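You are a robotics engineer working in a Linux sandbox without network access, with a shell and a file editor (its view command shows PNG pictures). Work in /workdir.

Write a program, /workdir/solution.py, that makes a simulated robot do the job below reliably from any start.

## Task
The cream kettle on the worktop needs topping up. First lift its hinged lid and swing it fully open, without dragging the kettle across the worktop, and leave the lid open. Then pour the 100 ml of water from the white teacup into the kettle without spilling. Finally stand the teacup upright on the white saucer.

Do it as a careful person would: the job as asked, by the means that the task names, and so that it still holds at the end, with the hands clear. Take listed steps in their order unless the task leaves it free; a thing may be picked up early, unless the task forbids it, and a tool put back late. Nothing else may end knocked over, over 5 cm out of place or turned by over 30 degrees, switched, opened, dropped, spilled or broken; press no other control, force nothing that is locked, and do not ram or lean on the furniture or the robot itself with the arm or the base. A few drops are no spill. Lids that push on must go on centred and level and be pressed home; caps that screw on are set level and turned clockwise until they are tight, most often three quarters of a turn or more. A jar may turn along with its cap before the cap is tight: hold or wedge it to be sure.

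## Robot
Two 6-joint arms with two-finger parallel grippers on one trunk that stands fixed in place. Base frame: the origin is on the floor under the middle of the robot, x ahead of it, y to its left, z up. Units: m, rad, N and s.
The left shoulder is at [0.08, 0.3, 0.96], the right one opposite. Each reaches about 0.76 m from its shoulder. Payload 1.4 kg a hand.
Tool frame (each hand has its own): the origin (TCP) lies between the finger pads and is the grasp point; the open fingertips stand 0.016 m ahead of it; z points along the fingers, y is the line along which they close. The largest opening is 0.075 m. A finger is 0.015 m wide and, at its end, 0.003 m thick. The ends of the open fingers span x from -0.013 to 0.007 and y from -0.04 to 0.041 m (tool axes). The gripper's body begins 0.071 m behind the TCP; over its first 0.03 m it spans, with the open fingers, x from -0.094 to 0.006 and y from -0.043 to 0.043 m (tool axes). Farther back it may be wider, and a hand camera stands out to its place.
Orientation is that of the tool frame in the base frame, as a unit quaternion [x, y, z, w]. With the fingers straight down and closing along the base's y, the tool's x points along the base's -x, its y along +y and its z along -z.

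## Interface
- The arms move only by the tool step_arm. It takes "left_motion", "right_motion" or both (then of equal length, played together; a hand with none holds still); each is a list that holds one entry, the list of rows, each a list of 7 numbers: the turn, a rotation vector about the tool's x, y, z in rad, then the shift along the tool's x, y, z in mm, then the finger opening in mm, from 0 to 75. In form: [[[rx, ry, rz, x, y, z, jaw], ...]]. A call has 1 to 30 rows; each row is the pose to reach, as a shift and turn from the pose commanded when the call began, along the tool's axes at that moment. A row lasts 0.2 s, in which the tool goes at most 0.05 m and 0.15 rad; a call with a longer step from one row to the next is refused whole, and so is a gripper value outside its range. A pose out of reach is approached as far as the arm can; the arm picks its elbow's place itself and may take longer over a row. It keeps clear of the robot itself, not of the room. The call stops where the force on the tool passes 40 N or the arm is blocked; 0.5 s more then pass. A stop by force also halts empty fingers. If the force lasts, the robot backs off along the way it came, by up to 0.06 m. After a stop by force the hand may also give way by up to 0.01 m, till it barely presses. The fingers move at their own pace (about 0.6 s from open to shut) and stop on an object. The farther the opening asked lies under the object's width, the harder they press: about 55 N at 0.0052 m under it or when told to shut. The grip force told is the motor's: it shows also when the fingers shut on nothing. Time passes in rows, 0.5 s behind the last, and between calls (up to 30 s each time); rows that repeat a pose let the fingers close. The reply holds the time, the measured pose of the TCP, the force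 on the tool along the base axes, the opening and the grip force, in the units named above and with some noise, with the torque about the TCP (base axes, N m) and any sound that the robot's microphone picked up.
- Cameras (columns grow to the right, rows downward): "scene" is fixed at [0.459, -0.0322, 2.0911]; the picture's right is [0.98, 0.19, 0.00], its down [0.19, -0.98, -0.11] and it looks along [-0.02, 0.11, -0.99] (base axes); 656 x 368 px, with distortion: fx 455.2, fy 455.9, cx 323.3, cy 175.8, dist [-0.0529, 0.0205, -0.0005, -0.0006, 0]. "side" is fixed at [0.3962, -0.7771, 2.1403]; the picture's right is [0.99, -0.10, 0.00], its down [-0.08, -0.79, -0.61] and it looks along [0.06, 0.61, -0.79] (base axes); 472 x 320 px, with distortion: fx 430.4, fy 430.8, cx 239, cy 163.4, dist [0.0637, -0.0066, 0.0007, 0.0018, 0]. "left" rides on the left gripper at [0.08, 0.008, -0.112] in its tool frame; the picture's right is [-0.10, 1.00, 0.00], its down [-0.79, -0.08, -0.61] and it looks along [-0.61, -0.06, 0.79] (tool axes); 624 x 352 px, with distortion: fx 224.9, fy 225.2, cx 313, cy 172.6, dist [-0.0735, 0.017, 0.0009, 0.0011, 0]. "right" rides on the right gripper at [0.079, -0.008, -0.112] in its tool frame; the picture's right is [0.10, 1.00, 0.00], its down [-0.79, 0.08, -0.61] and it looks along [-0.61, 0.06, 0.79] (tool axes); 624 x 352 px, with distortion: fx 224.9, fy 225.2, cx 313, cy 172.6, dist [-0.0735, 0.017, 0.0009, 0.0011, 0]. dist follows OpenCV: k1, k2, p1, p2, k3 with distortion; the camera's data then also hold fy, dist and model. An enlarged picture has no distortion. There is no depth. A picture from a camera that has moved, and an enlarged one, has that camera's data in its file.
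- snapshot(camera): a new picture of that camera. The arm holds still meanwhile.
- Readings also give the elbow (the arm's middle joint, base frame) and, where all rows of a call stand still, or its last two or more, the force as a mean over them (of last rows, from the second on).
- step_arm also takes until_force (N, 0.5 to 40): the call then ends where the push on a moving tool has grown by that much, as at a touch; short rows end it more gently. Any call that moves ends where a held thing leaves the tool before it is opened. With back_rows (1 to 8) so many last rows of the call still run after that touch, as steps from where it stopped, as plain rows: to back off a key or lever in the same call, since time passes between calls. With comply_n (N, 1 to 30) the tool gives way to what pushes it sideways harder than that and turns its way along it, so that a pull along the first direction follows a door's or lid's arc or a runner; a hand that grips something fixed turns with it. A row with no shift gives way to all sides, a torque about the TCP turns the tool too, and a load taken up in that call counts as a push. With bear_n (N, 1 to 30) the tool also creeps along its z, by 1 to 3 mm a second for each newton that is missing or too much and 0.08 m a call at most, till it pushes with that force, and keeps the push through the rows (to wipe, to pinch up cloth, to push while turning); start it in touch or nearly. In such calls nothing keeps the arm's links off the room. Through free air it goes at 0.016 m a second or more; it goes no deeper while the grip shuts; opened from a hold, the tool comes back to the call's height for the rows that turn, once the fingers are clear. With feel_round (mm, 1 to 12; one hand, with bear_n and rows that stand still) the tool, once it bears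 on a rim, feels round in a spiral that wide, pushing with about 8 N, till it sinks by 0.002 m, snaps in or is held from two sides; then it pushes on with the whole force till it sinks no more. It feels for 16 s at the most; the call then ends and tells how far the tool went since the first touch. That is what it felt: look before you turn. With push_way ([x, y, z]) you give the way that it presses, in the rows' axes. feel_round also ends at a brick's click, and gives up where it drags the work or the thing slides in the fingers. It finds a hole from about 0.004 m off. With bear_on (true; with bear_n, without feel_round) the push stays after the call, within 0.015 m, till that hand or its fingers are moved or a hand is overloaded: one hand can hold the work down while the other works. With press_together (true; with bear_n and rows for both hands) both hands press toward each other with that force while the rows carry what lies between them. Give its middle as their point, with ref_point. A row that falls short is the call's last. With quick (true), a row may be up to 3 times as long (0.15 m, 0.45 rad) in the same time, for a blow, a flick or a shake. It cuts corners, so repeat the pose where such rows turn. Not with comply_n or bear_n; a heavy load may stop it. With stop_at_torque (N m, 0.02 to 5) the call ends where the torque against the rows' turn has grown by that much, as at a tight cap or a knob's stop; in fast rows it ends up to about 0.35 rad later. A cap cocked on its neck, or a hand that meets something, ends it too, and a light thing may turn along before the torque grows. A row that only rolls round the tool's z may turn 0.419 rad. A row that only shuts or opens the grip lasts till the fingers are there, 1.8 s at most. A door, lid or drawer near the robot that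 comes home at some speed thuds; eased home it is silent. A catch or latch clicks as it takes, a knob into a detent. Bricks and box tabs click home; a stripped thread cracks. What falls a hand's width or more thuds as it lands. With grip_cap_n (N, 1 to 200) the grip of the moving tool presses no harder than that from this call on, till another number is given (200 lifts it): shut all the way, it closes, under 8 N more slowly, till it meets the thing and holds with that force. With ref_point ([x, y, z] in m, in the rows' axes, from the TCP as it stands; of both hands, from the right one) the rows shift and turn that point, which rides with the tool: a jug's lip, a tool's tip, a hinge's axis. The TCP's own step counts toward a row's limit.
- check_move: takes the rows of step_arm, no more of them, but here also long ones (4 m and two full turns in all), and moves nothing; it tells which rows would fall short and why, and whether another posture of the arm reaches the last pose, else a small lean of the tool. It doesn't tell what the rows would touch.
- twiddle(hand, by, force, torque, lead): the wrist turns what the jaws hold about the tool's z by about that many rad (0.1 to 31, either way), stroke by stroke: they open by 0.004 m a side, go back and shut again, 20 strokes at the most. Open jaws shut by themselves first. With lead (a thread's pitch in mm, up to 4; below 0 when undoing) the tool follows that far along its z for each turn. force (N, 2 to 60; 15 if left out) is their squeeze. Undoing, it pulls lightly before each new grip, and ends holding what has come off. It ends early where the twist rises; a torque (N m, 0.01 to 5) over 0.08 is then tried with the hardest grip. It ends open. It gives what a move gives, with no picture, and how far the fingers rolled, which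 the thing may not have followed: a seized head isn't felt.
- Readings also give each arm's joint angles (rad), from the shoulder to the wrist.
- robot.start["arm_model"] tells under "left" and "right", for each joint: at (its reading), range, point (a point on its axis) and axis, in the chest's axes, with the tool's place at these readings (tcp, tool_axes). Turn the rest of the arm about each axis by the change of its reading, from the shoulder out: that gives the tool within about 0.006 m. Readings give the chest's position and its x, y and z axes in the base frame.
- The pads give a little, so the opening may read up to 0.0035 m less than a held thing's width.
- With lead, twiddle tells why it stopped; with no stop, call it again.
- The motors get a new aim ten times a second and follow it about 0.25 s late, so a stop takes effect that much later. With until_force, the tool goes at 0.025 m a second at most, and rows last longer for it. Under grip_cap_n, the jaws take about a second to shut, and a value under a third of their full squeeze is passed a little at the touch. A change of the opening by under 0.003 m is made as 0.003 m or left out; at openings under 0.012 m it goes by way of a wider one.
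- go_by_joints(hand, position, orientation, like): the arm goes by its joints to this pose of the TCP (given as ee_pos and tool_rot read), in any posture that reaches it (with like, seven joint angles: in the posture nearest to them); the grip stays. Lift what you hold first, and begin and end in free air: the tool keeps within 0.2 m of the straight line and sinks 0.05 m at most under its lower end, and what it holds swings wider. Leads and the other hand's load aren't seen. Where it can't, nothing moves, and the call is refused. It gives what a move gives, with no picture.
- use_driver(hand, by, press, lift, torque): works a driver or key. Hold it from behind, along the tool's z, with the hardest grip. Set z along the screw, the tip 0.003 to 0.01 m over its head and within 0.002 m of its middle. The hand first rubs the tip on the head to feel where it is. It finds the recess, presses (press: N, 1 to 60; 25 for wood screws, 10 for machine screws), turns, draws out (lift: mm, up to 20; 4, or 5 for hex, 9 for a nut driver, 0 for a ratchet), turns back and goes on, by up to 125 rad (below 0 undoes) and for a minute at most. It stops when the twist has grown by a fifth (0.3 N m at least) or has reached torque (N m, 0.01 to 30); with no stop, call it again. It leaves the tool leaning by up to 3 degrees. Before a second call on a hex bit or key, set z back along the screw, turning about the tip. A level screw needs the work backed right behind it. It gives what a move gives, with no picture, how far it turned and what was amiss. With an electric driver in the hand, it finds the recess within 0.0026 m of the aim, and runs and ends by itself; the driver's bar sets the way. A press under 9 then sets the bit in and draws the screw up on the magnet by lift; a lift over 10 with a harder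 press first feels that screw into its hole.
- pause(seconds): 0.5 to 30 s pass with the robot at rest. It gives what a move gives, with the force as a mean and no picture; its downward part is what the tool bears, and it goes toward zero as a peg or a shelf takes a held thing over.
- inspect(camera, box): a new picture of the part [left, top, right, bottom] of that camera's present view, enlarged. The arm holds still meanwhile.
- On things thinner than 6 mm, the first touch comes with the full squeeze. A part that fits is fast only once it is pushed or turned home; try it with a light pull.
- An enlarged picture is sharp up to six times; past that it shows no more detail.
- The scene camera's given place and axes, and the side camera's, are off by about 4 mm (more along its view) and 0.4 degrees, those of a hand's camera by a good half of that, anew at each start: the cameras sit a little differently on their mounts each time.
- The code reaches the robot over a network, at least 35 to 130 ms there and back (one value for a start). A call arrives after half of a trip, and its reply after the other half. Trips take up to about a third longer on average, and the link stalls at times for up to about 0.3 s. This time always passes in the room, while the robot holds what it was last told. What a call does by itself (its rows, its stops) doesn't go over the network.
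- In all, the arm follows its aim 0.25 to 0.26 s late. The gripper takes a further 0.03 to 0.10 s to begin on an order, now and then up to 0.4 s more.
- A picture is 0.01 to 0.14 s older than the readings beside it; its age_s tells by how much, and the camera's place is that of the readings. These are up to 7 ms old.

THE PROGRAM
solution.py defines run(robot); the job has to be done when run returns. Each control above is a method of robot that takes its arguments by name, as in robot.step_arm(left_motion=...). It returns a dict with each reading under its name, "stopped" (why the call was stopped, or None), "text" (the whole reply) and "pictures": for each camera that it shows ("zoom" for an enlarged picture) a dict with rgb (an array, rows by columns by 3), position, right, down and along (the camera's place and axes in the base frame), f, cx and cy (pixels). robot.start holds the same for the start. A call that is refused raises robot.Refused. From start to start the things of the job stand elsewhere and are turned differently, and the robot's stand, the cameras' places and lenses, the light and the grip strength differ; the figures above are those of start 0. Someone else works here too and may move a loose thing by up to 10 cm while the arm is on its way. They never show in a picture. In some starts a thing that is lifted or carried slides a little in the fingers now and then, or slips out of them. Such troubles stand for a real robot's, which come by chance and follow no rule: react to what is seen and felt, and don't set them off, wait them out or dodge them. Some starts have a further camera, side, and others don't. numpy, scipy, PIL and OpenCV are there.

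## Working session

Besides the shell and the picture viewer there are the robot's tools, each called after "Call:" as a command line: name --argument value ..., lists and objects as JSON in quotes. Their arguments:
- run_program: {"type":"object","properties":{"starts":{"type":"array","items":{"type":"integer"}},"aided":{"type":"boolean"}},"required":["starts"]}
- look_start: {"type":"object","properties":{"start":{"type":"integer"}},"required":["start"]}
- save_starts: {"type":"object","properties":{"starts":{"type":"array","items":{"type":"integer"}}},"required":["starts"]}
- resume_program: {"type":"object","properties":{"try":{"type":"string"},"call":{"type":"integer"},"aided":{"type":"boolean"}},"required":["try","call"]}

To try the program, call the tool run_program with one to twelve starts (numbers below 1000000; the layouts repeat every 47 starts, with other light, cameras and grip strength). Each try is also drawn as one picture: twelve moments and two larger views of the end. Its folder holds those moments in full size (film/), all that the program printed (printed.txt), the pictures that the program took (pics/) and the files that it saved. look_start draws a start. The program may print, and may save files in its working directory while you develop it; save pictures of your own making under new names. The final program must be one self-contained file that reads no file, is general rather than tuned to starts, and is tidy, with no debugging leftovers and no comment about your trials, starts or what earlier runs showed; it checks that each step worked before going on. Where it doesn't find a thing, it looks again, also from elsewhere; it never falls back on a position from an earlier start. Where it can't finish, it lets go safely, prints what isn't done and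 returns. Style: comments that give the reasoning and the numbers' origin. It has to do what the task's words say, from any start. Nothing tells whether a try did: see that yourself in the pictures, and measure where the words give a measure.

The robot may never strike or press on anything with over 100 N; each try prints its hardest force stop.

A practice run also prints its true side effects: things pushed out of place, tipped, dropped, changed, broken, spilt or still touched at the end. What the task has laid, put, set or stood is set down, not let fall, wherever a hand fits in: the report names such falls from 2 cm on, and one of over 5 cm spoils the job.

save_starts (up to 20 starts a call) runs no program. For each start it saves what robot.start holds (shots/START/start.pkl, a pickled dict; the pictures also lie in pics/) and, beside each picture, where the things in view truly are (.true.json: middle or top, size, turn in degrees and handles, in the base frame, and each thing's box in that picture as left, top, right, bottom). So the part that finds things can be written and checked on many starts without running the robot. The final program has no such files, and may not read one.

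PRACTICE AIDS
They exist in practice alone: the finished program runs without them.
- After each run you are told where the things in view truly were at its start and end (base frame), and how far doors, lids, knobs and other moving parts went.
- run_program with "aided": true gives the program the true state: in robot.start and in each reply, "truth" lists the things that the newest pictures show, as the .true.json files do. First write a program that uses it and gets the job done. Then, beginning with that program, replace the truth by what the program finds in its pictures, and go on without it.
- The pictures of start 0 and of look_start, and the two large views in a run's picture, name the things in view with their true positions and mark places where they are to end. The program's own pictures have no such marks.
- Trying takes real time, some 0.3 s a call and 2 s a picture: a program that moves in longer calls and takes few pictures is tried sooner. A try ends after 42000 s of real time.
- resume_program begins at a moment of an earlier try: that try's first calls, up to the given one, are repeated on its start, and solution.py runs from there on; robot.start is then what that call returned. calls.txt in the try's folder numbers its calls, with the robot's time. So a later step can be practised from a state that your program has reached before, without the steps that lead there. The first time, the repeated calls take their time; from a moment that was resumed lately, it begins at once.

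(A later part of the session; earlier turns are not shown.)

```bash
cd /workdir && sed -n 470,506p src/b_sight.py; cat src/c_room.py
```

```text
            outline = Outline(picture, camera, own, parts, (), 4.0)
            if len(outline.local) < 10:
                return np.zeros((2, len(shifts)))
            pick = np.linspace(0, len(outline.local) - 1, min(len(outline.local), 200)).astype(int)
            uv = picture.pixels(camera, outline.points(own)[pick] + shifts[:, None])[0]
            seen = picture.inside(uv) & (cover.label(uv) < 0)
            votes = picture.agreement(uv, outline.normal[pick], outline.tone[pick], blur) * seen
            # What is hidden neither counts for a place nor fully against it.
            share = votes.sum(1) / (0.5 * seen.sum(1) + 0.5 * len(pick))
            if full and picture.camera not in SIDE:
                share *= np.clip(self.water(picture, shift(shifts) @ pose) / 2.0, 0.4, 1.0)
            return share, (votes - CHANCE * seen).mean(1) * len(outline.local)

        cover = Outline(picture, camera, {}, [], hidden)
        middle = np.r_[(np.asarray(low) + high) / 2, WORKTOP]
        per_m = picture.focal[0] / np.linalg.norm(middle - camera[:3, 3])
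        pace, tile = 0.003, 0.12
        blur = float(np.clip(np.round(per_m * pace * 0.6, 1), 1.0, 3.0))
        round_parts = [p for p in ROUND_PARTS[thing] if p[0] != "lid" or self.lid < deg(10)]
        shifts = block(*[np.arange(-tile / 2, tile / 2, pace)] * 2, (0.0,))
        spots, marks = [], []
        for x, y in zip(*grid(*(np.arange(a + tile / 2, b + tile / 2, tile) for a, b in zip(low, high)))):
            spots.append(shifts[:, :2] + [x, y])
            marks.append(scores(x, y, 0.0, round_parts, shifts, blur)[0])
        spots, marks = np.concatenate(spots), np.concatenate(marks)
        marks[(spots > high).any(1)] = 0.0
        results = []
        near = block(*[np.arange(-0.014, 0.0141, 0.002)] * 2, (0.0,))
        yaws = deg(np.arange(0, 360, 6)) if len(PARTS[thing]) > 1 else [0.0]
        for _ in range(count):
            spot = spots[marks.argmax()]
            marks[np.linalg.norm(spots - spot, axis=1) < 0.025] = 0.0
            # The turn that explains the most edges wins, or hiding the handle would do as well.
            shares, totals = np.stack([scores(*spot, yaw, self.parts(thing), near, blur) for yaw in yaws], 1)
            i, j = np.unravel_index(totals.argmax(), totals.shape)
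            results.append((shares[i, j], standing(*(spot + near[j, :2]), yaws[i])))
        return sorted(results, key=lambda result: -result[0])


# ---------------------------------------------------------------------------- clearances

def hand_balls(jaw):
    """The hand as balls (x, y, z, radius) in its tool frame; the fingers' balls come first."""
    fingers = []
    for z, back, thick in ((0.0145, -0.008, 0.003), (0.005, -0.019, 0.006), (-0.008, -0.032, 0.010),
                           (-0.026, -0.05, 0.015), (-0.043, -0.075, 0.021), (-0.055, -0.094, 0.025)):
        r = thick / 2
        for x in np.linspace(back + r, 0.006 - r, 3 if z > -0.03 else 4):
            fingers += [(x, s * (jaw / 2 + r), z, r) for s in (1, -1)]
    rail = [(x, y, -0.074, 0.014) for x in (-0.082, -0.044, -0.006) for y in (-0.032, 0.0, 0.032)]
    motors = [(-0.044, 0, z, 0.033) for z in (-0.1, -0.135, -0.166)] + [(-0.08, 0, -0.097, 0.018)]
    camera = [(0.087, 0, -0.12, 0.019)] + [(x, 0, -0.12, 0.009) for x in (0.0, 0.02, 0.04, 0.06)]
    return np.array(fingers + rail + motors + camera)


def cup_balls():
    """The cup as balls (x, y, z, radius) in its own frame."""
    wall = turned([(r - 0.003, np.clip(z, 0.003, CUP_TOP - 0.003)) for r, z in CUP_PROFILE[::2] + CUP_PROFILE[-1:]], 14)
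    return np.r_[np.c_[wall, np.full(len(wall), 0.003)], np.c_[CUP_HANDLE, np.full(len(CUP_HANDLE), 0.006)]]


CUP_BALLS = cup_balls()


def arm_balls(joints, axis):
    """Centres and radii of balls that cover the links, from what forward() gives."""
    mix = np.array([[0.5, 0.5, 0, 0], [0, 1, 0, 0], [0, 0.75, 0.25, 0], [0, 0.5, 0.5, 0], [0, 0.25, 0.75, 0],
                    [0, 0, 1, 0], [0, 0, 0, 1]])
    centres = mix @ joints
    centres[..., -1, :] += 0.05 * axis      # the last wrist motor stands out along its axis
    return centres, np.array([0.045, 0.06, 0.06, 0.052, 0.045, 0.046, 0.04])


def to_bars(points, corners):
    """Distance from points to a chain of straight bars."""
    distance = np.inf
    for a, b in zip(corners, corners[1:]):
        share = np.clip((points - a) @ (b - a) / ((b - a) @ (b - a)), 0, 1)
        distance = np.minimum(distance, np.linalg.norm(points - a - share[..., None] * (b - a), axis=-1))
    return distance


def to_corner(a, b):
    """Distance to the region where both a and b are negative."""
    return np.hypot(np.maximum(a, 0), np.maximum(b, 0)) + np.minimum(np.maximum(a, b), 0)


def to_kettle(p):
    r, z = np.hypot(p[..., 0], p[..., 1]), p[..., 2]
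    wall = np.interp(z, [0.03, KETTLE_TOP], [KETTLE_FOOT_R, KETTLE_TOP_R])
    spout = to_corner(to_bars(p, np.array([[-0.045, 0, 0.16], [-0.066, 0, 0.197]])) - 0.018, z - SPOUT_TIP[2])
    return np.minimum.reduce([to_corner(r - wall, z - KETTLE_TOP), spout,
                              to_bars(p, KETTLE_HANDLE[[0, 1, 3, 4, 6, 7]]) - KETTLE_HANDLE_R - 0.002,
                              to_bars(p, np.array([SWITCH * [0.6, 0.6, 1], SWITCH])) - 0.025])


def to_lid(p):
    r = np.hypot(p[..., 0], p[..., 1])
    top = np.interp(r, *np.array(LID_PROFILE[:0:-1]).T)
    beside = np.maximum(r - LID_R, LID_FRONT - p[..., 0])
    return to_corner(beside, np.maximum(p[..., 2] - top, LID_UNDERSIDE - p[..., 2]))


def to_knob(p):
    p = p - KNOB
    return to_corner(np.hypot(p[..., 0], p[..., 1]) - KNOB_R, np.abs(p[..., 2] + 0.005) - KNOB_HALF - 0.005)


def to_cup(p):
    wall = np.interp(p[..., 2], *np.array(CUP_PROFILE).T[::-1])
    return to_corner(np.hypot(p[..., 0], p[..., 1]) - wall, np.maximum(p[..., 2] - CUP_TOP, -p[..., 2]))


def to_cup_handle(p):
    return to_bars(p, CUP_HANDLE[[0, 1, 2, 3, 5]]) - CUP_HANDLE_HALF_WIDTH


def to_saucer(p):
    return to_corner(np.hypot(p[..., 0], p[..., 1]) - SAUCER_R, p[..., 2] - SAUCER_TOP)


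def to_hand(p, jaw):
    """The same shape as hand_balls(), with the gap between the fingers counted as solid."""
    x, y, z = p[..., 0], np.abs(p[..., 1]), p[..., 2]
    side = np.maximum(np.maximum(x - 0.007, -0.096 - x), (1.237 * (z - 0.0145) - 0.008 - x) / 1.59)
    fingers = to_corner(np.maximum(side, np.maximum(z - 0.017, -0.088 - z)),
                        y - jaw / 2 - np.clip(0.003 + 0.317 * (0.0145 - z), 0.003, 0.026))
    rail = to_corner(np.abs(x + 0.044) - 0.052, to_corner(y - 0.046, np.abs(z + 0.074) - 0.014))
    return np.minimum.reduce([fingers, rail, to_bars(p, np.array([[-0.044, 0, -0.1], [-0.044, 0, -0.166]])) - 0.035,
                              to_bars(p, CAMERA_STALK) - 0.019])


def other(hand):
    return "left" if hand == "right" else "right"


# Where an idle arm is out of the way and out of the fixed cameras' view of the work.
PARK = {hand: solve(hand, frame(aim(0.9 * side, 0.8, 0), [0.25, 0.55 * side, 1.12]))[0] for hand, side in SIDE.items()}


class Room:
    """What one arm has to keep clear of: the fittings, the things where they stand, and the other arm,
    which is parked unless its joint readings are given."""

    # The fittings were measured in the fixed cameras' pictures, from the worktop's front edge:
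    # the wall cupboard's handles begin 0.25 m behind it at a height of 1.45 m, bottles stand from
    # 0.46 m behind it, the kettle's base (23 mm high) from 0.19 m behind it on the right, and the
    # coffee machine from 0.23 m behind it and well right of the saucer.

    def __init__(self, sight, hand, other_joints=None, other_jaw=JAW_OPEN):
        self.sight, self.hand, self.edge, self.lid = sight, hand, sight.edge, sight.lid
        other_joints = PARK[other(hand)] if other_joints is None else other_joints
        tool, self.other_links, axis = sight.arm(other(hand), other_joints)
        self.into_other, self.other_jaw = inverse(tool), other_jaw
        self.other_motor = self.other_links[-1] + 0.05 * axis
        self.poses = {thing: sight.pose(thing) for thing in sight.base if thing != "cup" or not sight.holder}

    def distance(self, points, skip=(), lid=None):
        """Distance from points (..., n, 3) to the nearest obstacle not named in skip."""
        x, y, z = np.moveaxis(points, -1, 0)
        found = [to_corner(self.edge + 0.24 - x, 1.445 - z), self.edge + 0.46 - x,
                 np.hypot(x, y) - 0.07, to_bars(points, self.other_links) - 0.055,
                 np.linalg.norm(points - self.other_motor, axis=-1) - 0.04,
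                 to_hand(carry(self.into_other, points), self.other_jaw)]
        if "worktop" not in skip:
            found.append(to_corner(self.edge - 0.015 - x, z - WORKTOP))
        if "base" not in skip:
            found.append(to_corner(np.maximum(self.edge + 0.18 - x, y + 0.12), z - WORKTOP - 0.025))
        local = {thing: carry(inverse(pose), points) for thing, pose in self.poses.items()}
        if "kettle" in local:
            on_lid = carry(inverse(lid_swing(self.lid if lid is None else lid)), local["kettle"])
            pieces = ("kettle", to_kettle, local["kettle"]), ("lid", to_lid, on_lid), ("knob", to_knob, on_lid)
            found += [measure(p) for name, measure, p in pieces if name not in skip]
        if "cup" in local:
            found += [measure(local["cup"]) for name, measure in (("cup", to_cup), ("cup handle", to_cup_handle))
                      if name not in skip]
        if "saucer" in local:
            found.append(to_corner(self.edge + 0.22 - x, np.maximum(y - self.poses["saucer"][1, 3] + 0.19, z - 1.2)))
            if "saucer" not in skip:
                found.append(to_saucer(local["saucer"]))
        return np.minimum.reduce(found)

    def clearance(self, q, jaw, touching=(), cup=None, resting=(), lid=None):
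        """Least clearance of the arm at joint readings q (..., 6). The fingers may be at the things
        named in touching. cup is a held cup's pose in the tool frame; it may be at those in resting."""
        tool, joints, axis = self.sight.arm(self.hand, q)
        balls = hand_balls(jaw)
        fingers = np.abs(balls[:, 1]) >= jaw / 2 + balls[:, 3] - 1e-9
        fingers &= balls[:, 2] > -0.05
        centres, radii = arm_balls(joints, axis)
        rest = np.concatenate([carry(tool, balls[~fingers, :3]), centres], -2)
        groups = [(carry(tool, balls[fingers, :3]), balls[fingers, 3], touching),
                  (rest, np.r_[balls[~fingers, 3], radii], ())]
        if cup is not None:
            groups.append((carry(tool @ cup, CUP_BALLS[:, :3]), CUP_BALLS[:, 3], resting))
        least = np.minimum.reduce([(self.distance(p, skip, lid) - r).min(-1) for p, r, skip in groups])
        # The camera on its stalk can reach the arm's own links when the wrist is folded.
        lens = carry(tool, CAMERA_STALK[1:])
        return np.minimum(least, (np.linalg.norm(centres[..., :6, :] - lens, axis=-1) - radii[:6]).min(-1) - 0.01)


def between(a, b, count):
    """Poses on the straight way from a to b."""
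    share = np.linspace(0, 1, count)[:, None]
    turn = to_vector(b[:3, :3] @ a[:3, :3].T)
    return frame(from_vector(share * turn) @ a[:3, :3], a[:3, 3] + share * (b[:3, 3] - a[:3, 3]))


def gap(a, b):
    """Distance and angle between poses."""
    cosine = ((a[..., :3, :3] * b[..., :3, :3]).sum((-1, -2)) - 1) / 2
    return np.linalg.norm(a[..., :3, 3] - b[..., :3, 3], axis=-1), np.arccos(np.clip(cosine, -1, 1))


def rate(room, poses, jaw, least_space=0.0, **how):
    """Joint readings for tool poses (..., 4, 4), the room to the arm's limits and the clearance.
    Poses with less room than least_space count as blocked."""
    q, space = room.sight.readings_for(room.hand, poses)
    clear = np.full(space.shape, -1.0)
    within = space > least_space
    if within.any():
        clear[within] = room.clearance(q[within], jaw, **how)
    return q, space, clear


TRAVEL_GAP = 0.03       # sought on the way: about twice the worst error of tracking and calibration
JOINT_ROOM = 0.04       # kept to the joints' ends, for corrections
JOINT_WEIGHTS = np.array([0.5, 0.5, 0.4, 0.22, 0.2, 0.12])     # m that the hand moves for 1 rad, roughly


def ease(room, poses, jaw, least=0.004, **how):
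    """Worth of tool poses, up to 2: more than 0.4 rad and 18 mm to spare are of no further use.
    Postures like those that have failed are worth less, so that a new try goes another way."""
    q, space, clear = rate(room, poses, jaw, JOINT_ROOM, **how)
    worth = np.minimum(space, 0.4) / 0.4 + np.minimum(clear, 0.018) / 0.018
    for hand, failed in room.sight.failed_aims:
        worth = worth - 0.4 * (hand == room.hand) * (np.abs(q - failed).max(-1) < 0.2)
    return np.where(clear > least, worth, -np.inf)


def find_route(ends, stations, line, judge):
    """The cheapest joint path between two ends, through a roadmap of stations whose legs are tried
    only when needed. line gives count steps from one station to another; judge gives their joint
    readings, room to the limits and clearance."""
    end_q, end_space, end_clear = judge(ends)

    def tolls(nodes):
        q, space, clear = judge(nodes)
        toll = 1 + 30 * np.maximum(1 - clear / TRAVEL_GAP, 0) ** 2 + 30 * np.maximum(0.2 - space, 0)
        # Only near an end that is itself tight may the way be tight, too.
        floor = (end_clear - 0.003 + 0.15 * cdist(q * JOINT_WEIGHTS, end_q * JOINT_WEIGHTS)).min(1)
        allowed = (clear > np.minimum(floor, 0.01)) & (space >= min(JOINT_ROOM, end_space.min() - 0.02))
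        return q, np.where(allowed, toll, np.inf)

    def leg(a, b, length):
        path, toll = tolls(line(a, b, int(length / 0.012) + 3))
        steps = np.linalg.norm(np.diff(path, axis=0) * JOINT_WEIGHTS, axis=1)
        return path, steps.sum() * toll.mean() + 1e-6 if steps.max() < 0.06 else np.inf

    length = np.linalg.norm(np.diff(end_q, axis=0) * JOINT_WEIGHTS)
    path, price = leg(*ends, length)
    if price < 1.3 * length + 0.02:
        return path
    nodes = np.concatenate([ends, stations[np.isfinite(tolls(stations)[1])][:600]])
    q, toll = tolls(nodes)
    lengths = cdist(q * JOINT_WEIGHTS, q * JOINT_WEIGHTS)
    prices = lengths * np.minimum(toll[:, None], toll) + 0.01
    linked = lengths.argsort(1).argsort(1) < np.where(np.arange(len(q)) < 2, 50, 14)[:, None]
    linked[0, 1] = True
    legs, found = {}, None
    for _ in range(250):
        total, before = dijkstra(np.where(linked | linked.T, prices, np.inf), indices=1, return_predecessors=True)
        if not np.isfinite(total[0]):
            break
        chain = [0]
        while chain[-1] != 1:
            chain.append(before[chain[-1]])
        untried = [pair for pair in zip(chain, chain[1:]) if pair not in legs]
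        for a, b in untried:
            path, prices[a, b] = leg(nodes[a], nodes[b], lengths[a, b])
            legs[a, b], legs[b, a], prices[b, a] = path, path[::-1], prices[a, b]
        if not untried:
            found = np.concatenate([legs[pair] for pair in zip(chain, chain[1:])])
            if linked[np.ix_(chain, chain)].all():
                break
            linked[np.ix_(chain, chain)] = True     # look for short cuts
    return found


def scatter(count):
    """Shares of the way and scales for random stations, which lie closer at the ends, where it is tight."""
    random = np.random.default_rng(1)
    share = np.clip(random.uniform(-0.35, 1.35, (count, 1)), 0, 1)
    scale = np.where((share == 0) | (share == 1), random.uniform(0.2, 1.0, (count, 1)), 1.0)
    return share, scale * random.normal(0, 1, (count, 6))


def free_route(room, start, goal, jaw):
    """Joint path of an empty hand."""
    def judge(q):
        space = np.minimum(q - JOINT_LOW, JOINT_HIGH - q).min(-1)
        return q, np.minimum(space, q[:, 2] - FOREARM_BEND - LEAST_ELBOW), room.clearance(q, jaw)

    share, noise = scatter(1200)
    stations = start + share * (goal - start) + noise * [0.25, 0.35, 0.3, 0.3, 0.25, 0.25]
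    return find_route(np.array([start, goal]), stations, np.linspace, judge)


def cup_route(room, held, start, goal):
    """Joint path that carries the cup between two poses and tilts it no more than they do."""
    def judge(cups):
        return rate(room, cups @ inverse(held), PINCH, -np.inf, cup=held)

    # The stations' headings follow the joints, since the shorter way round may be past the wrist's end.
    share, noise = scatter(2400)
    q = judge(np.array([start, goal]))[0]
    swept = forward(room.hand, q[0] + share * (q[1] - q[0]))[0] @ held
    yaws = np.arctan2(swept[:, 1, 0] - swept[:, 0, 1], swept[:, 0, 0] + swept[:, 1, 1]) + 0.35 * noise[:, 3]
    ups = unit(Z + np.maximum(1 - 2 * share, 0) * (start[:3, 2] - Z) + np.maximum(2 * share - 1, 0) * (goal[:3, 2] - Z))
    places = start[:3, 3] + share * (goal[:3, 3] - start[:3, 3]) + noise[:, :3] * [0.09, 0.09, 0.06]
    stations = frame(from_vector(np.cross(Z, ups)) @ rot(Z, yaws), places)
    return find_route(np.array([start, goal]), stations, between, judge)
```

```bash
cd /workdir && cat src/d_l_lid_plans.py src/d_m_cup_plans.py
```

```text
# ---------------------------------------------------------------------------- choosing how to open the lid
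# The lid has a catch that takes more than the kettle weighs, so one hand holds the kettle down while
# the other frees the lid. A plain pull would wind up the soft arm and fling lid and kettle when the
# catch gives, so the fingers lie down on the lid's rim and pry the knob up from the stiff wrist.
# From there it swings easily, in a grip chosen anew, and it stays up only at its stop. Where the
# knob leaves the arm's reach on the way, the other hand pushes on from underneath.

KNOB_JAW, HANDLE_JAW = 0.045, 0.046         # 11 mm to spare on each side
KNOB_IN_HAND = np.array([-0.002, 0.0, 0.005])   # well on the pads, with the fingertips 2 mm or more over the lid
RIM_IN_HAND = np.array([0.006, 0.0, -0.05])     # where the fingers' flat sides lie on the lid's rim
PRY_TILT = deg(98.5)                            # a degree past that touch
PRY, TWIST = 27.0, 0.45                         # N and N m on the knob; the pads hold 48 N or 0.55 N m
FINGERTIP = np.array([0.003, 0.0, 0.014])
SPOUT_TOP = np.array([-0.065, 0.0, 0.1955])     # where FINGERTIP is when it bears on the middle of the spout
SWING = np.r_[deg([9, 17, 23, 30, 40, 50, 60, 71]), LID_OPEN]
STAND_OFF = 0.055


def backed(poses, distance):
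    return poses @ shift([0, 0, -distance])


def raised(poses, height):
    return shift(height * Z) @ poses


def on_knob(grip, angle):
    """Tool pose in the kettle's frame. A grip is an azimuth, the fingers' tilt to the shut lid, and
    the rate at which that tilt changes as the lid swings, the knob pivoting between the pads."""
    azimuth, tilt, pivot = np.moveaxis(np.asarray(grip), -1, 0)
    return lid_swing(angle) @ frame(aim(azimuth, tilt + pivot * angle, 0.0), KNOB) @ shift(-KNOB_IN_HAND)


def lying(grip):
    """The same grip, pivoted about the knob until the fingers lie on the lid."""
    return grip * [1, 0, 0] + [0, PRY_TILT, 0]


def pry_lever(azimuth):
    """How much nearer to the hinge than the knob the lying fingers bear on the rim."""
    return (RIM_IN_HAND - KNOB_IN_HAND)[2] * np.cos(azimuth)


def knob_ease(room, grips, angle):
    """Worth of having the hand in these grips with the lid at this angle."""
    poses, balls = on_knob(grips, angle), hand_balls(2 * KNOB_R)
    worth = ease(room, room.poses["kettle"] @ poses, KNOB_JAW, touching=("knob", "lid"), lid=angle)
    over_lid = (to_lid(carry(inverse(lid_swing(angle)) @ poses, balls[:, :3])) - balls[:, 3]).min(-1)
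    return np.where(over_lid > 0.001, worth, -np.inf)


def knob_grips(room, tilts, pivots):
    """All grips with these tilts and pivots that the hand can come to, and their worth so far."""
    grips = np.stack(grid(deg(np.arange(0, 360, 7.5)), tilts, pivots), -1)
    worth = ease(room, room.poses["kettle"] @ backed(on_knob(grips, 0.0), STAND_OFF), KNOB_JAW, lid=0.0)
    grips, worth = grips[np.isfinite(worth)], worth[np.isfinite(worth)]
    return grips, np.minimum(worth, knob_ease(room, grips, 0.0))


def steepness(grips):
    """The price of steep fingers, which hold less of the knob's rim, and of those that point upward,
    which reach up to 28 mm farther but skim the lid."""
    return 0.6 * np.maximum(deg(72) - grips[:, 1], 0) + 1.2 * np.maximum(grips[:, 1] - deg(87), 0)


# How to hold the kettle down: its name, the opening on the way, the point of contact in the tool
# frame, and in the kettle's frame the force for each newton of pull on the knob and a point on its
# line. That line meets the foot well ahead of its middle, so that the kettle stands flat before the
# catch gives and after. At the handle this takes a torque, which the pads pass on.
Hold = namedtuple("Hold", "name jaw point force through")
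ON_SPOUT = Hold("spout", 0.0, FINGERTIP, np.array([0.19, 0.0, -1.1]), SPOUT_TOP)
ON_HANDLE = Hold("handle", HANDLE_JAW, -0.003 * X, -0.85 * Z, -0.05 * X)


def holding_poses():
    """For each hold, tool poses in the kettle's frame, the poses from which they are reached, their worth."""
    azimuth, tilt, roll = deg(grid(np.arange(0, 360, 7.5), [45, 55, 65, 75, 83, 92, 102], [0, -35, 35, -70, 70]))
    # Fingers that point upward reach farthest; they end short of the middle and lie on the spout's rim.
    upward = np.maximum(tilt - deg(83), 0)[:, None] / deg(19)
    spots = SPOUT_TOP + upward * (0.006 * Z - 0.008 * heading(azimuth))
    spout = frame(aim(azimuth, tilt, roll), spots) @ shift(-ON_SPOUT.point)
    yield ON_SPOUT, spout, raised(backed(spout, 0.02), 0.025), 1.0 - 0.2 * np.abs(roll) - 1.5 * upward[:, 0]
    # The pads lie flat on the handle's upper bar, as near to the kettle as they can.
    azimuth, tilt, side, x = grid(deg(np.arange(90, 271, 7.5)), deg([35, 45, 55, 65, 75, 85, 97]), [1, -1],
                                  [0.088, 0.096, 0.104])
    fingers = aim(azimuth, tilt, 0.0)[..., 2]
    closing = side[:, None] * unit(np.cross(X, fingers))
    bar = np.c_[x, 0 * x, np.interp(x, *KETTLE_HANDLE[:3, ::2].T)]
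    handle = frame(np.stack([np.cross(closing, fingers), closing, fingers], -1), bar) @ shift(-ON_HANDLE.point)
    yield ON_HANDLE, handle, backed(handle, STAND_OFF), 25 * (0.088 - x) - 1.5 * np.maximum(tilt - deg(75), 0)


def plan_unlatching(sight):
    """The best pair: the hand and grip for the knob, the other hand's hold, its pose and where that begins."""
    kettle, best, plan = sight.pose("kettle"), -np.inf, None
    for hand in SIDE:
        room, holds = Room(sight, other(hand)), []
        for hold, poses, starts, worth in holding_poses():
            there = ease(room, kettle @ poses, hold.jaw, lid=deg(6), touching=("kettle",) * (hold is ON_SPOUT))
            worth = worth + np.minimum(ease(room, kettle @ starts, hold.jaw, lid=0.0), there)
            keep = np.argsort(-worth)[:min(np.isfinite(worth).sum(), 150)]
            holds += [(hold, poses[keep], starts[keep], worth[keep])] * (len(keep) > 0)
        room = Room(sight, hand)
        grips, worth = knob_grips(room, deg([87, 93]), [0.0])
        for angle in (0.0, deg(9)):
            # Lifted off the lid for this test, since that touch is meant.
            prying = kettle @ raised(on_knob(lying(grips), angle), 0.008)
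            worth = np.minimum(worth, ease(room, prying, KNOB_JAW, touching=("knob", "lid"), lid=angle))
        # Fingers from the hinge's side can pry, and fingers along the hinge can twist. Catches take up to 1.6 N m.
        torque = PRY * pry_lever(grips[:, 0]) + TWIST * np.abs(np.sin(grips[:, 0]))
        worth = worth - steepness(grips) + 1.6 * np.clip(torque, -0.3, 1.2)
        for i in np.argsort(-worth):
            if worth[i] + 3.0 <= best:
                break
            grip = grips[i]
            stops = [backed(on_knob(grip, 0.0), STAND_OFF), on_knob(lying(grip), 0.0), on_knob(grip, deg(12))]
            stops = sight.readings_for(hand, kettle @ np.array(stops))[0]
            for hold, poses, starts, alone in holds:
                both = np.min([ease(Room(sight, other(hand), q, KNOB_JAW), kettle @ poses, hold.jaw, lid=0.0,
                                    touching=("kettle",)) for q in stops], 0) + alone + worth[i] - 2.0
                if both.max() > best:
                    best, k = both.max(), both.argmax()
                    plan = (hand, grip, hold, poses[k], starts[k])
    return plan


def under_lid(push, angle):
    """Poses in the kettle's frame at which shut fingers just bear the lid from below. A push is the
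    tool's azimuth, tilt and roll, and how far from the hinge and to the side it ends on the lid."""
    azimuth, tilt, roll, last, side = np.moveaxis(np.asarray(push), -1, 0)
    radius = 0.085 + (last - 0.085) * np.clip(angle / LID_OPEN, 0, 1)
    lid, balls = lid_swing(angle), hand_balls(0.0)
    spot = lid @ shift(np.stack([HINGE[0] - radius, side, LID_UNDERSIDE + 0 * side], -1))
    poses = frame(aim(azimuth, tilt, roll), spot[..., :3, 3]) @ shift(-FINGERTIP)
    p = carry(inverse(lid) @ poses, balls[:, :3])
    beneath = np.maximum(np.hypot(p[..., 0], p[..., 1]) - LID_R, LID_FRONT - p[..., 0]) < balls[:, 3]
    depth = np.where(beneath, p[..., 2] + balls[:, 3] - LID_UNDERSIDE, 0.0).max(-1)
    return shift(-depth[..., None] * lid[:3, 2]) @ poses


def rated_pushes(room, start, end):
    """The pushes that can take the lid over at the angle start and on to end, best first, with their worth."""
    kettle = room.poses["kettle"]
    pushes = np.stack(grid(deg(np.arange(-82.5, 83, 7.5)), deg([65, 80, 92, 104]), deg([0, -45, 45, -80, 80]),
                           [0.08, 0.055, 0.035], [0.0, -0.025, 0.025]), -1)
    alone = Room(room.sight, room.hand)
    stages = [(alone, angle, 0.0) for angle in np.linspace(end, start, 4)]
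    worth = np.full(len(pushes), np.inf)
    for where, angle, back in stages + [(room, start - deg(3), 0.0), (room, start - deg(3), STAND_OFF)]:
        poses = under_lid(pushes, angle)
        here = ease(where, kettle @ backed(poses, back), 0.0, touching=("lid", "knob"), lid=angle)
        # The fingertip, and not an edge farther back, should do the pushing.
        tips = carry(inverse(lid_swing(angle)) @ poses, FINGERTIP[None])[:, 0]
        worth = np.minimum(worth, here - 20 * np.maximum(LID_UNDERSIDE - tips[:, 2] - 0.006, 0))
        pushes, worth = pushes[np.isfinite(worth)], worth[np.isfinite(worth)]
        if not len(pushes):
            return []
    worth += 6 * (pushes[:, 3] - 0.08) - 4 * np.abs(pushes[:, 4])
    return [(worth[i], pushes[i]) for i in np.argsort(-worth)]


def plan_pushes(room, start, relay):
    """The worth of the best way for the room's hand to go on from the angle start, and its pushes with
    the angles at which they end. In a relay it only props the lid, till the other hand is under it too."""
    if not relay:
        return next(((worth, [(push, LID_OPEN)]) for worth, push in rated_pushes(room, start, LID_OPEN)), (-np.inf, []))
    end, ways = start + deg(8), []
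    # The best prop for each side of the lid is tried.
    for worth, prop in {prop[4]: (worth, prop) for worth, prop in rated_pushes(room, start, end)[::-1]}.values():
        q = room.sight.readings_for(room.hand, room.poses["kettle"] @ under_lid(prop, end))[0]
        value, rest = plan_pushes(Room(room.sight, other(room.hand), q, 0.0), end, False)
        ways.append((min(worth, value), [(prop, end)] + rest))
    return max(ways, key=lambda way: way[0], default=(-np.inf, []))


def plan_swing(sight):
    """The best hand and grip to swing the freed lid, how far they get, and the pushes for the rest."""
    kettle, options = sight.pose("kettle"), []
    for hand in SIDE:
        room = Room(sight, hand)
        pivots = np.r_[np.arange(-1.2, 0.1, 0.15), 0.15, 0.35, 0.6]
        grips, worth = knob_grips(room, deg([52, 62, 72, 80, 87, 93, 98]), pivots)
        for angle in SWING:
            grips, worth = grips[np.isfinite(worth)], worth[np.isfinite(worth)]
            worth = np.minimum(worth, knob_ease(room, grips, angle))
            # Going all the way is worth most; a pivoting grip is less sure.
            total = worth + (2.5 if angle == LID_OPEN else 2.5 * min(angle, 0.7)) - steepness(grips)
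            total -= 0.5 * np.abs(grips[:, 2]) * angle
            for azimuth in np.unique(grips[np.isfinite(total), 0]) if angle > deg(15) else ():
                i = np.argmax(np.where(grips[:, 0] == azimuth, total, -np.inf))
                options.append((total[i], hand, grips[i], angle))

    best, plan = -np.inf, None
    for relay in (False, True):
        for worth, hand, grip, reach in sorted(options, key=lambda option: -option[0])[:8 if relay else 30]:
            if worth <= best:
                break
            pushes = []
            if reach < LID_OPEN:
                q = sight.readings_for(hand, kettle @ on_knob(grip, reach))[0]
                value, pushes = plan_pushes(Room(sight, other(hand), q, KNOB_JAW), reach, relay)
                worth += (value - 2.0) / 2
            if worth > best:
                best, plan = worth, (hand, grip, reach, pushes)
        if plan:
            return plan


# ---------------------------------------------------------------------------- choosing how to handle the cup
# The cup is wider than the hand opens. It pours well only when held by its handle, which may point
# anywhere, so it is first turned or moved by the rim, one finger inside and one outside, where that
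# is needed. "held" is always the cup's pose in the tool frame.

RIM_JAW, CUP_HANDLE_JAW = 0.03, 0.036       # 12 mm or more to spare on each side
RIM_DEPTH = 0.021       # of the fingertip under the rim; the water stands about 26 mm under it
WALL_SLOPE = np.arctan2(CUP_R - CUP_PROFILE[-2][0], CUP_TOP - CUP_PROFILE[-2][1])
LIFT = 0.045            # straight up and down at each end of a carry
TURNS = deg(np.arange(0, 360, 15))
EXTRA_MOVE = 2.0        # the price of setting the cup down on the way, in the units of ease()
POUR_TILTS = deg([16, 30, 45, 60, 76, 93])      # the wall slopes down to the lip from 86 degrees on
DRY_TILT = deg(20)      # 100 ml reach the lip at about 34 degrees
MOUTH = np.array([-0.004, 0.0, KETTLE_TOP])     # the middle of what the open lid leaves free

# The tool's pose in the cup's frame and the pose it comes from, the opening on the way, the least
# and most that the shut jaws should read, the steps of TURNS round the cup at which it may be used.
Grip = namedtuple("Grip", "tool start jaw width places price")


def rim_grip(side, tilt):
    height = CUP_TOP - RIM_DEPTH + 0.016 * np.cos(tilt) + 0.006 * np.sin(tilt)
    tool = frame(rot(Y, WALL_SLOPE) @ aim(side * np.pi / 2, tilt, 0.0), [CUP_R - 0.003, 0.0, height])
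    balls = hand_balls(RIM_JAW)
    spare = (to_cup_handle(carry(frame(rot(Z, TURNS)) @ tool, balls[:, :3])) - balls[:, 3]).min(-1)
    return Grip(tool, raised(tool, LIFT), RIM_JAW, (0.001, 0.012), np.flatnonzero(spare > 0.012), 0.3)


def handle_grip(tilt, price):
    """The handle lies between the pads, and the fingers end 4 mm from the wall."""
    tool = frame(aim(np.pi, tilt, 0.0), [0.065, 0.0, 0.047])
    return Grip(tool, backed(tool, STAND_OFF), CUP_HANDLE_JAW, (0.007, 0.013), np.array([0]), price)


# Flatter fingers reach farther over the kettle. Beyond 59 degrees the hand's camera would meet the
# worktop, so the two flattest grips work only where it hangs over the front edge.
POURING_GRIPS = [handle_grip(deg(tilt), price) for tilt, price in ((48, 0.0), (59, 0.0), (75, 0.3), (86, 1.2))]
CUP_GRIPS = POURING_GRIPS + [rim_grip(side, deg(tilt)) for side in (1, -1) for tilt in (26, 40, 52)]


def standing_cost(room, cups, tool, grip):
    """Cost of the hand's being at the pose tool on cups that stand at these poses, of coming there and
    of lifting them."""
    worth = np.full(cups.shape[:-2], 2.0)
    for pose in (tool, raised(tool, LIFT), tool @ inverse(grip.tool) @ grip.start):
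        alive = np.isfinite(worth)
        worth[alive] = np.minimum(worth[alive], ease(room, cups[alive] @ pose, grip.jaw))
    return 2.0 - worth


class CupPlan:
    """The cheapest chains of picks and set-downs, by value iteration over places and headings.
    The first place is where the cup stands or was taken from, the second the saucer."""

    def __init__(self, sight, cup, pour_costs=None):
        self.rooms = {hand: Room(sight, hand) for hand in SIDE}
        for room in self.rooms.values():
            room.poses.pop("cup", None)
        # Free places lie well on the worktop, in front of what stands at its back and short of the sink.
        feet = block(sight.edge + np.array([0.065, 0.1, 0.14, 0.18, 0.22]), np.arange(-0.3, 0.31, 0.05), (WORKTOP,))
        feet = np.r_[[cup[:3, 3], well(sight)], feet]
        stands = frame(rot(Z, np.arctan2(cup[1, 0], cup[0, 0]) + TURNS), feet[:, None])
        spare = room.distance(carry(stands, CUP_BALLS[:, :3]), ("worktop",)) - CUP_BALLS[:, 3]
        crowding = np.where(spare.min(-1) > 0.022, 12 * np.maximum(0.045 - spare.min(-1), 0), np.inf)
        crowding[1] = 0.0
        keep = np.isfinite(crowding).any(1) | (np.arange(len(feet)) == 0)
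        self.stands, self.crowding = stands[keep], crowding[keep]
        self.ways = [(hand, kind, standing_cost(self.rooms[hand], self.stands, grip.tool, grip))
                     for hand in SIDE for kind, grip in enumerate(CUP_GRIPS)]
        self.cost = np.full(self.crowding.shape, np.inf)
        self.cost[1] = 0.0
        onward = self.iterate({}, self.crowding)
        if pour_costs:
            # The full cup stays off the saucer; a pour also pays for the way on from it to the saucer.
            self.cost[:] = self.crowding[1] = np.inf
            self.iterate({key: cost + onward[key + (0,)] for key, cost in pour_costs.items()}, self.crowding)

    def iterate(self, endings, crowding):
        """Fills cost, the price of the rest of the job from each stand, and picks, the ways to begin."""
        onward = {}
        for _ in range(3):
            self.picks = []
            for hand, kind, at in self.ways:
                for place in CUP_GRIPS[kind].places:
                    here, ending = np.roll(at, -place, 1), endings.get((hand, kind), np.inf)
                    rest = onward[hand, kind, place] = min(ending, EXTRA_MOVE + (here + crowding + self.cost).min())
                    total = here + CUP_GRIPS[kind].price + rest
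                    self.cost = np.minimum(self.cost, total)
                    self.picks += [(total[0, 0], hand, kind, place, rest == ending)] * bool(total[0, 0] < np.inf)
        self.picks.sort()
        return onward

    def set_downs(self, hand, grip, held, now):
        """Where to stand the held cup, best first; of two equal places the nearer one."""
        total = standing_cost(self.rooms[hand], self.stands, inverse(held), grip) + self.crowding + self.cost
        distance, angle = gap(self.stands, now)
        total += 2.0 * distance + 0.1 * angle
        order = np.argsort(total, axis=None)[:np.isfinite(total).sum()]
        return self.stands.reshape(-1, 4, 4)[order]


def well(sight):
    return sight.pose("saucer")[:3, 3] + WELL_FLOOR * Z


def pouring(kettle, way):
    """The cup's pose while it pours. A way is: its tilt, the lip's angle round the cup, the stream's
    direction, the shift (x, y) of where the stream lands, and the cup's height over the kettle."""
    way = np.asarray(way)
    tilt, lip, azimuth = way[..., 0], way[..., 1], way[..., 2]
    radii, heights = np.array(CUP_PROFILE).T
    hang = ((CUP_TOP - heights) * np.cos(tilt)[..., None] - (CUP_R - radii) * np.sin(tilt)[..., None]).max(-1)
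    # The first drops run back along the cup's wall, so the lip is set a little beyond the middle.
    place = carry(kettle, MOUTH[None])[0] + 0.004 * heading(azimuth) + way[..., 3:] + hang[..., None] * Z
    return (frame(rot(Z, azimuth) @ rot(Y, tilt) @ rot(Z, -lip), place)
            @ shift(-CUP_R * heading(lip) - CUP_TOP * Z))


def pour_stage(room, held, tilt, lip, azimuth):
    """For each lip and direction, the best way at this tilt, its joint readings and its cost."""
    kettle = room.poses["kettle"]
    inward = unit((ARM_FOOT * [1, SIDE[room.hand], 1] - kettle[:3, 3]) * [1, 1, 0])
    off_lid = -kettle[:3, 0]
    shifts = [(0, 0), (0.012, 0), (0, 0.012), (0.022, 0), (0.015, 0.015), (0, 0.022), (0.032, 0), (0.022, 0.022)]
    wet = tilt > DRY_TILT
    shifts += [(0.05, 0), (0.07, 0), (0.045, 0.03)] * (not wet)
    shifts = [a * inward + b * off_lid for a, b in shifts]
    aside = np.sign(inward @ kettle[:3, 1]) * kettle[:3, 1]
    shifts += [0.025 * aside, 0.05 * aside, 0.05 * aside + 0.03 * inward]
    shifts = [s + height * Z for s in shifts for height in (0.016, 0.028, 0.045)]
    shifts = [s for s in shifts if not wet or np.hypot(*s[:2]) < 0.0335]
    price = [(np.hypot(*s[:2]) / (0.028 if wet else 0.09)) ** 2 + 12 * (s[2] - 0.016) for s in shifts]
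    ways, cost = np.zeros((len(lip), 6)), np.full(len(lip), np.inf)
    for k in np.argsort(price):
        i = np.flatnonzero(cost > price[k] + 0.15)
        tried = np.c_[np.full(len(i), tilt), lip[i], azimuth[i], np.tile(shifts[k], (len(i), 1))]
        total = price[k] + 2.0 - ease(room, pouring(kettle, tried) @ inverse(held), PINCH, 0.008, cup=held)
        better = total < cost[i]
        ways[i[better]], cost[i[better]] = tried[better], total[better]
    ways, cost = ways[cost < np.inf], cost[cost < np.inf]
    return ways, room.sight.readings_for(room.hand, pouring(kettle, ways) @ inverse(held))[0], cost


def plan_pour(room, held):
    """The cost and the ways, one for each of POUR_TILTS, of the best pour with the cup held like this."""
    fingers = inverse(held)[:2, 3]
    lips = deg(np.arange(45, 316, 15))      # the water keeps off the handle and the fingers
    lips = lips[np.cos(lips - np.arctan2(fingers[1], fingers[0])) < np.cos(deg(44))]
    lip, azimuth = grid(lips, deg(np.arange(0, 360, 10)))
    paths = None
    for tilt in POUR_TILTS:
        ways, joints, cost = pour_stage(room, held, tilt, lip, azimuth)
        if paths is not None and len(ways):
            turn = (ways[:, None, 1:3] - paths[:, -1, 1:3] + np.pi) % (2 * np.pi) - np.pi
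            steps = np.abs(joints[:, None] - last_joints).max(-1)
            # A lip that wanders swirls the water, and a stream that swings is harder to aim.
            totals = last_cost + 1.5 * (turn ** 2).sum(-1) + 0.8 * steps ** 2 + np.where(steps > 0.9, np.inf, 0)
            source, rows = totals.argmin(1), np.arange(len(ways))
            ways[:, 1:3] = paths[source, -1, 1:3] + turn[rows, source]
            paths, cost = np.concatenate([paths[source], ways[:, None]], 1), cost + totals[rows, source]
        elif len(ways):
            paths = ways[:, None]
        if not np.isfinite(cost).any():
            return np.inf, None
        last_joints, last_cost = joints, cost
    return cost.min(), paths[cost.argmin()]
```

```bash
cat /tmp/bash_jobs.1000/d8567c9dce8c/stdout /tmp/bash_jobs.1000/d8567c9dce8c/stderr; cat /tmp/dry.txt | cut -c1-120; cd /workdir; tail -8 solution.py; cmp solution.py core.py; grep -n -i "truth\|pickle\|open(" solution.py
```

```text
47
 0 202s cpu  26s Ur120/87-s l9 l1P
 1 192s cpu  22s Ul270/87-s push l1P
 2 206s cpu  37s Ul128/87-s l8 r2P
 3 196s cpu  22s Ul233/87-s l8 l1P
 4 168s cpu  21s Ur128/93-s r1P
 5 207s cpu  28s Ur128/87-s l9 l2P
 6 213s cpu  25s Ur233/93-h l6 r2P
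 7 171s cpu  26s Ul120/87-h l2P
 8 204s cpu  25s Ur128/87-s l6 r1P
 9 199s cpu  22s Ul240/87-s l9 l1P
10 201s cpu  31s Ul135/87-s l9 r2P
11 194s cpu  23s Ur113/87-s l5 r1P
12 207s cpu  27s Ur233/87-h l6 r2P
13 232s cpu  30s Ul233/87-s l5 l5 r2P
14 203s cpu  29s Ul233/87-s l5 r2P
15 208s cpu  35s Ur240/87-h l6 r2P
16 207s cpu  33s Ul120/87-h l9 l2P
17 198s cpu  22s Ul240/87-s l1P r0
18 204s cpu  27s Ur240/87-h l0 r2P
19 213s cpu  25s Ur233/93-h l5 r2P
20 204s cpu  23s Ul233/87-s l9 r2P
21 204s cpu  21s Ul225/93-s l5 l2P
22 208s cpu  30s Ul233/87-s l9 r2P
23 165s cpu  17s Ul240/87-s l2P
24 197s cpu  27s Ul233/87-s l7 r1P
25 200s cpu  33s Ul120/87-h l1P r1
26 199s cpu  23s Ul263/87-s l5 l1P
27 194s cpu  22s Ul255/87-s push l1P
28 229s cpu  24s Ur90/87-s push l6 r1P
29 192s cpu  19s Ul278/87-s push l1P
30 206s cpu  32s Ur128/87-s l8 l2P
31 204s cpu  28s Ul120/87-h l5 r2P
32 203s cpu  25s Ul120/87-h l9 l2P
33 193s cpu  22s Ur98/87-s l0 r1P
34 253s cpu  25s Ul270/87-s push push l0 l2P
35 208s cpu  33s Ul120/87-h l9 l2P
36 203s cpu  22s Ur120/87-s l6 r2P
37 216s cpu  24s Ur225/93-h l6 l3P
38 210s cpu  36s Ul120/87-h l8 l2P
39 207s cpu  22s Ul120/87-h l9 l2P
40 206s cpu  21s Ul128/93-h l4 l2P
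41 228s cpu  23s Ur90/87-s push l6 l1P
42 199s cpu  20s Ul240/87-s l1P r0
43 242s cpu  30s Ul233/87-s l6 l9 r2P
44 202s cpu  23s Ur135/87-s r0 r2P
45 206s cpu  22s Ur128/87-s l6 r2P
46 198s cpu  17s Ul248/87-s l8 l2P
            attempt(robot, job.recover)
        else:
            any(attempt(robot, job.give_up) for _ in range(3))
            print("Not done:", ", ".join(name for name, _ in steps[index:]))
            return
    print("The lid is open, the cup was emptied into the kettle and stands on the saucer.")
    if job.splashed:
        print("Not sure: the full cup slipped out of the fingers on the way, so water may have been spilt.")
1724:    def shows_lid_open(self, pictures):
1737:    def lid_is_open(self):
1739:        return self.shows_lid_open(list(self.close_ups("kettle")))
1852:        if self.lid_is_open():
1873:        if not self.lid_is_open():
2006:        if not self.shows_lid_open([self.snapshot(hand), *self.close_ups("kettle")]):
```

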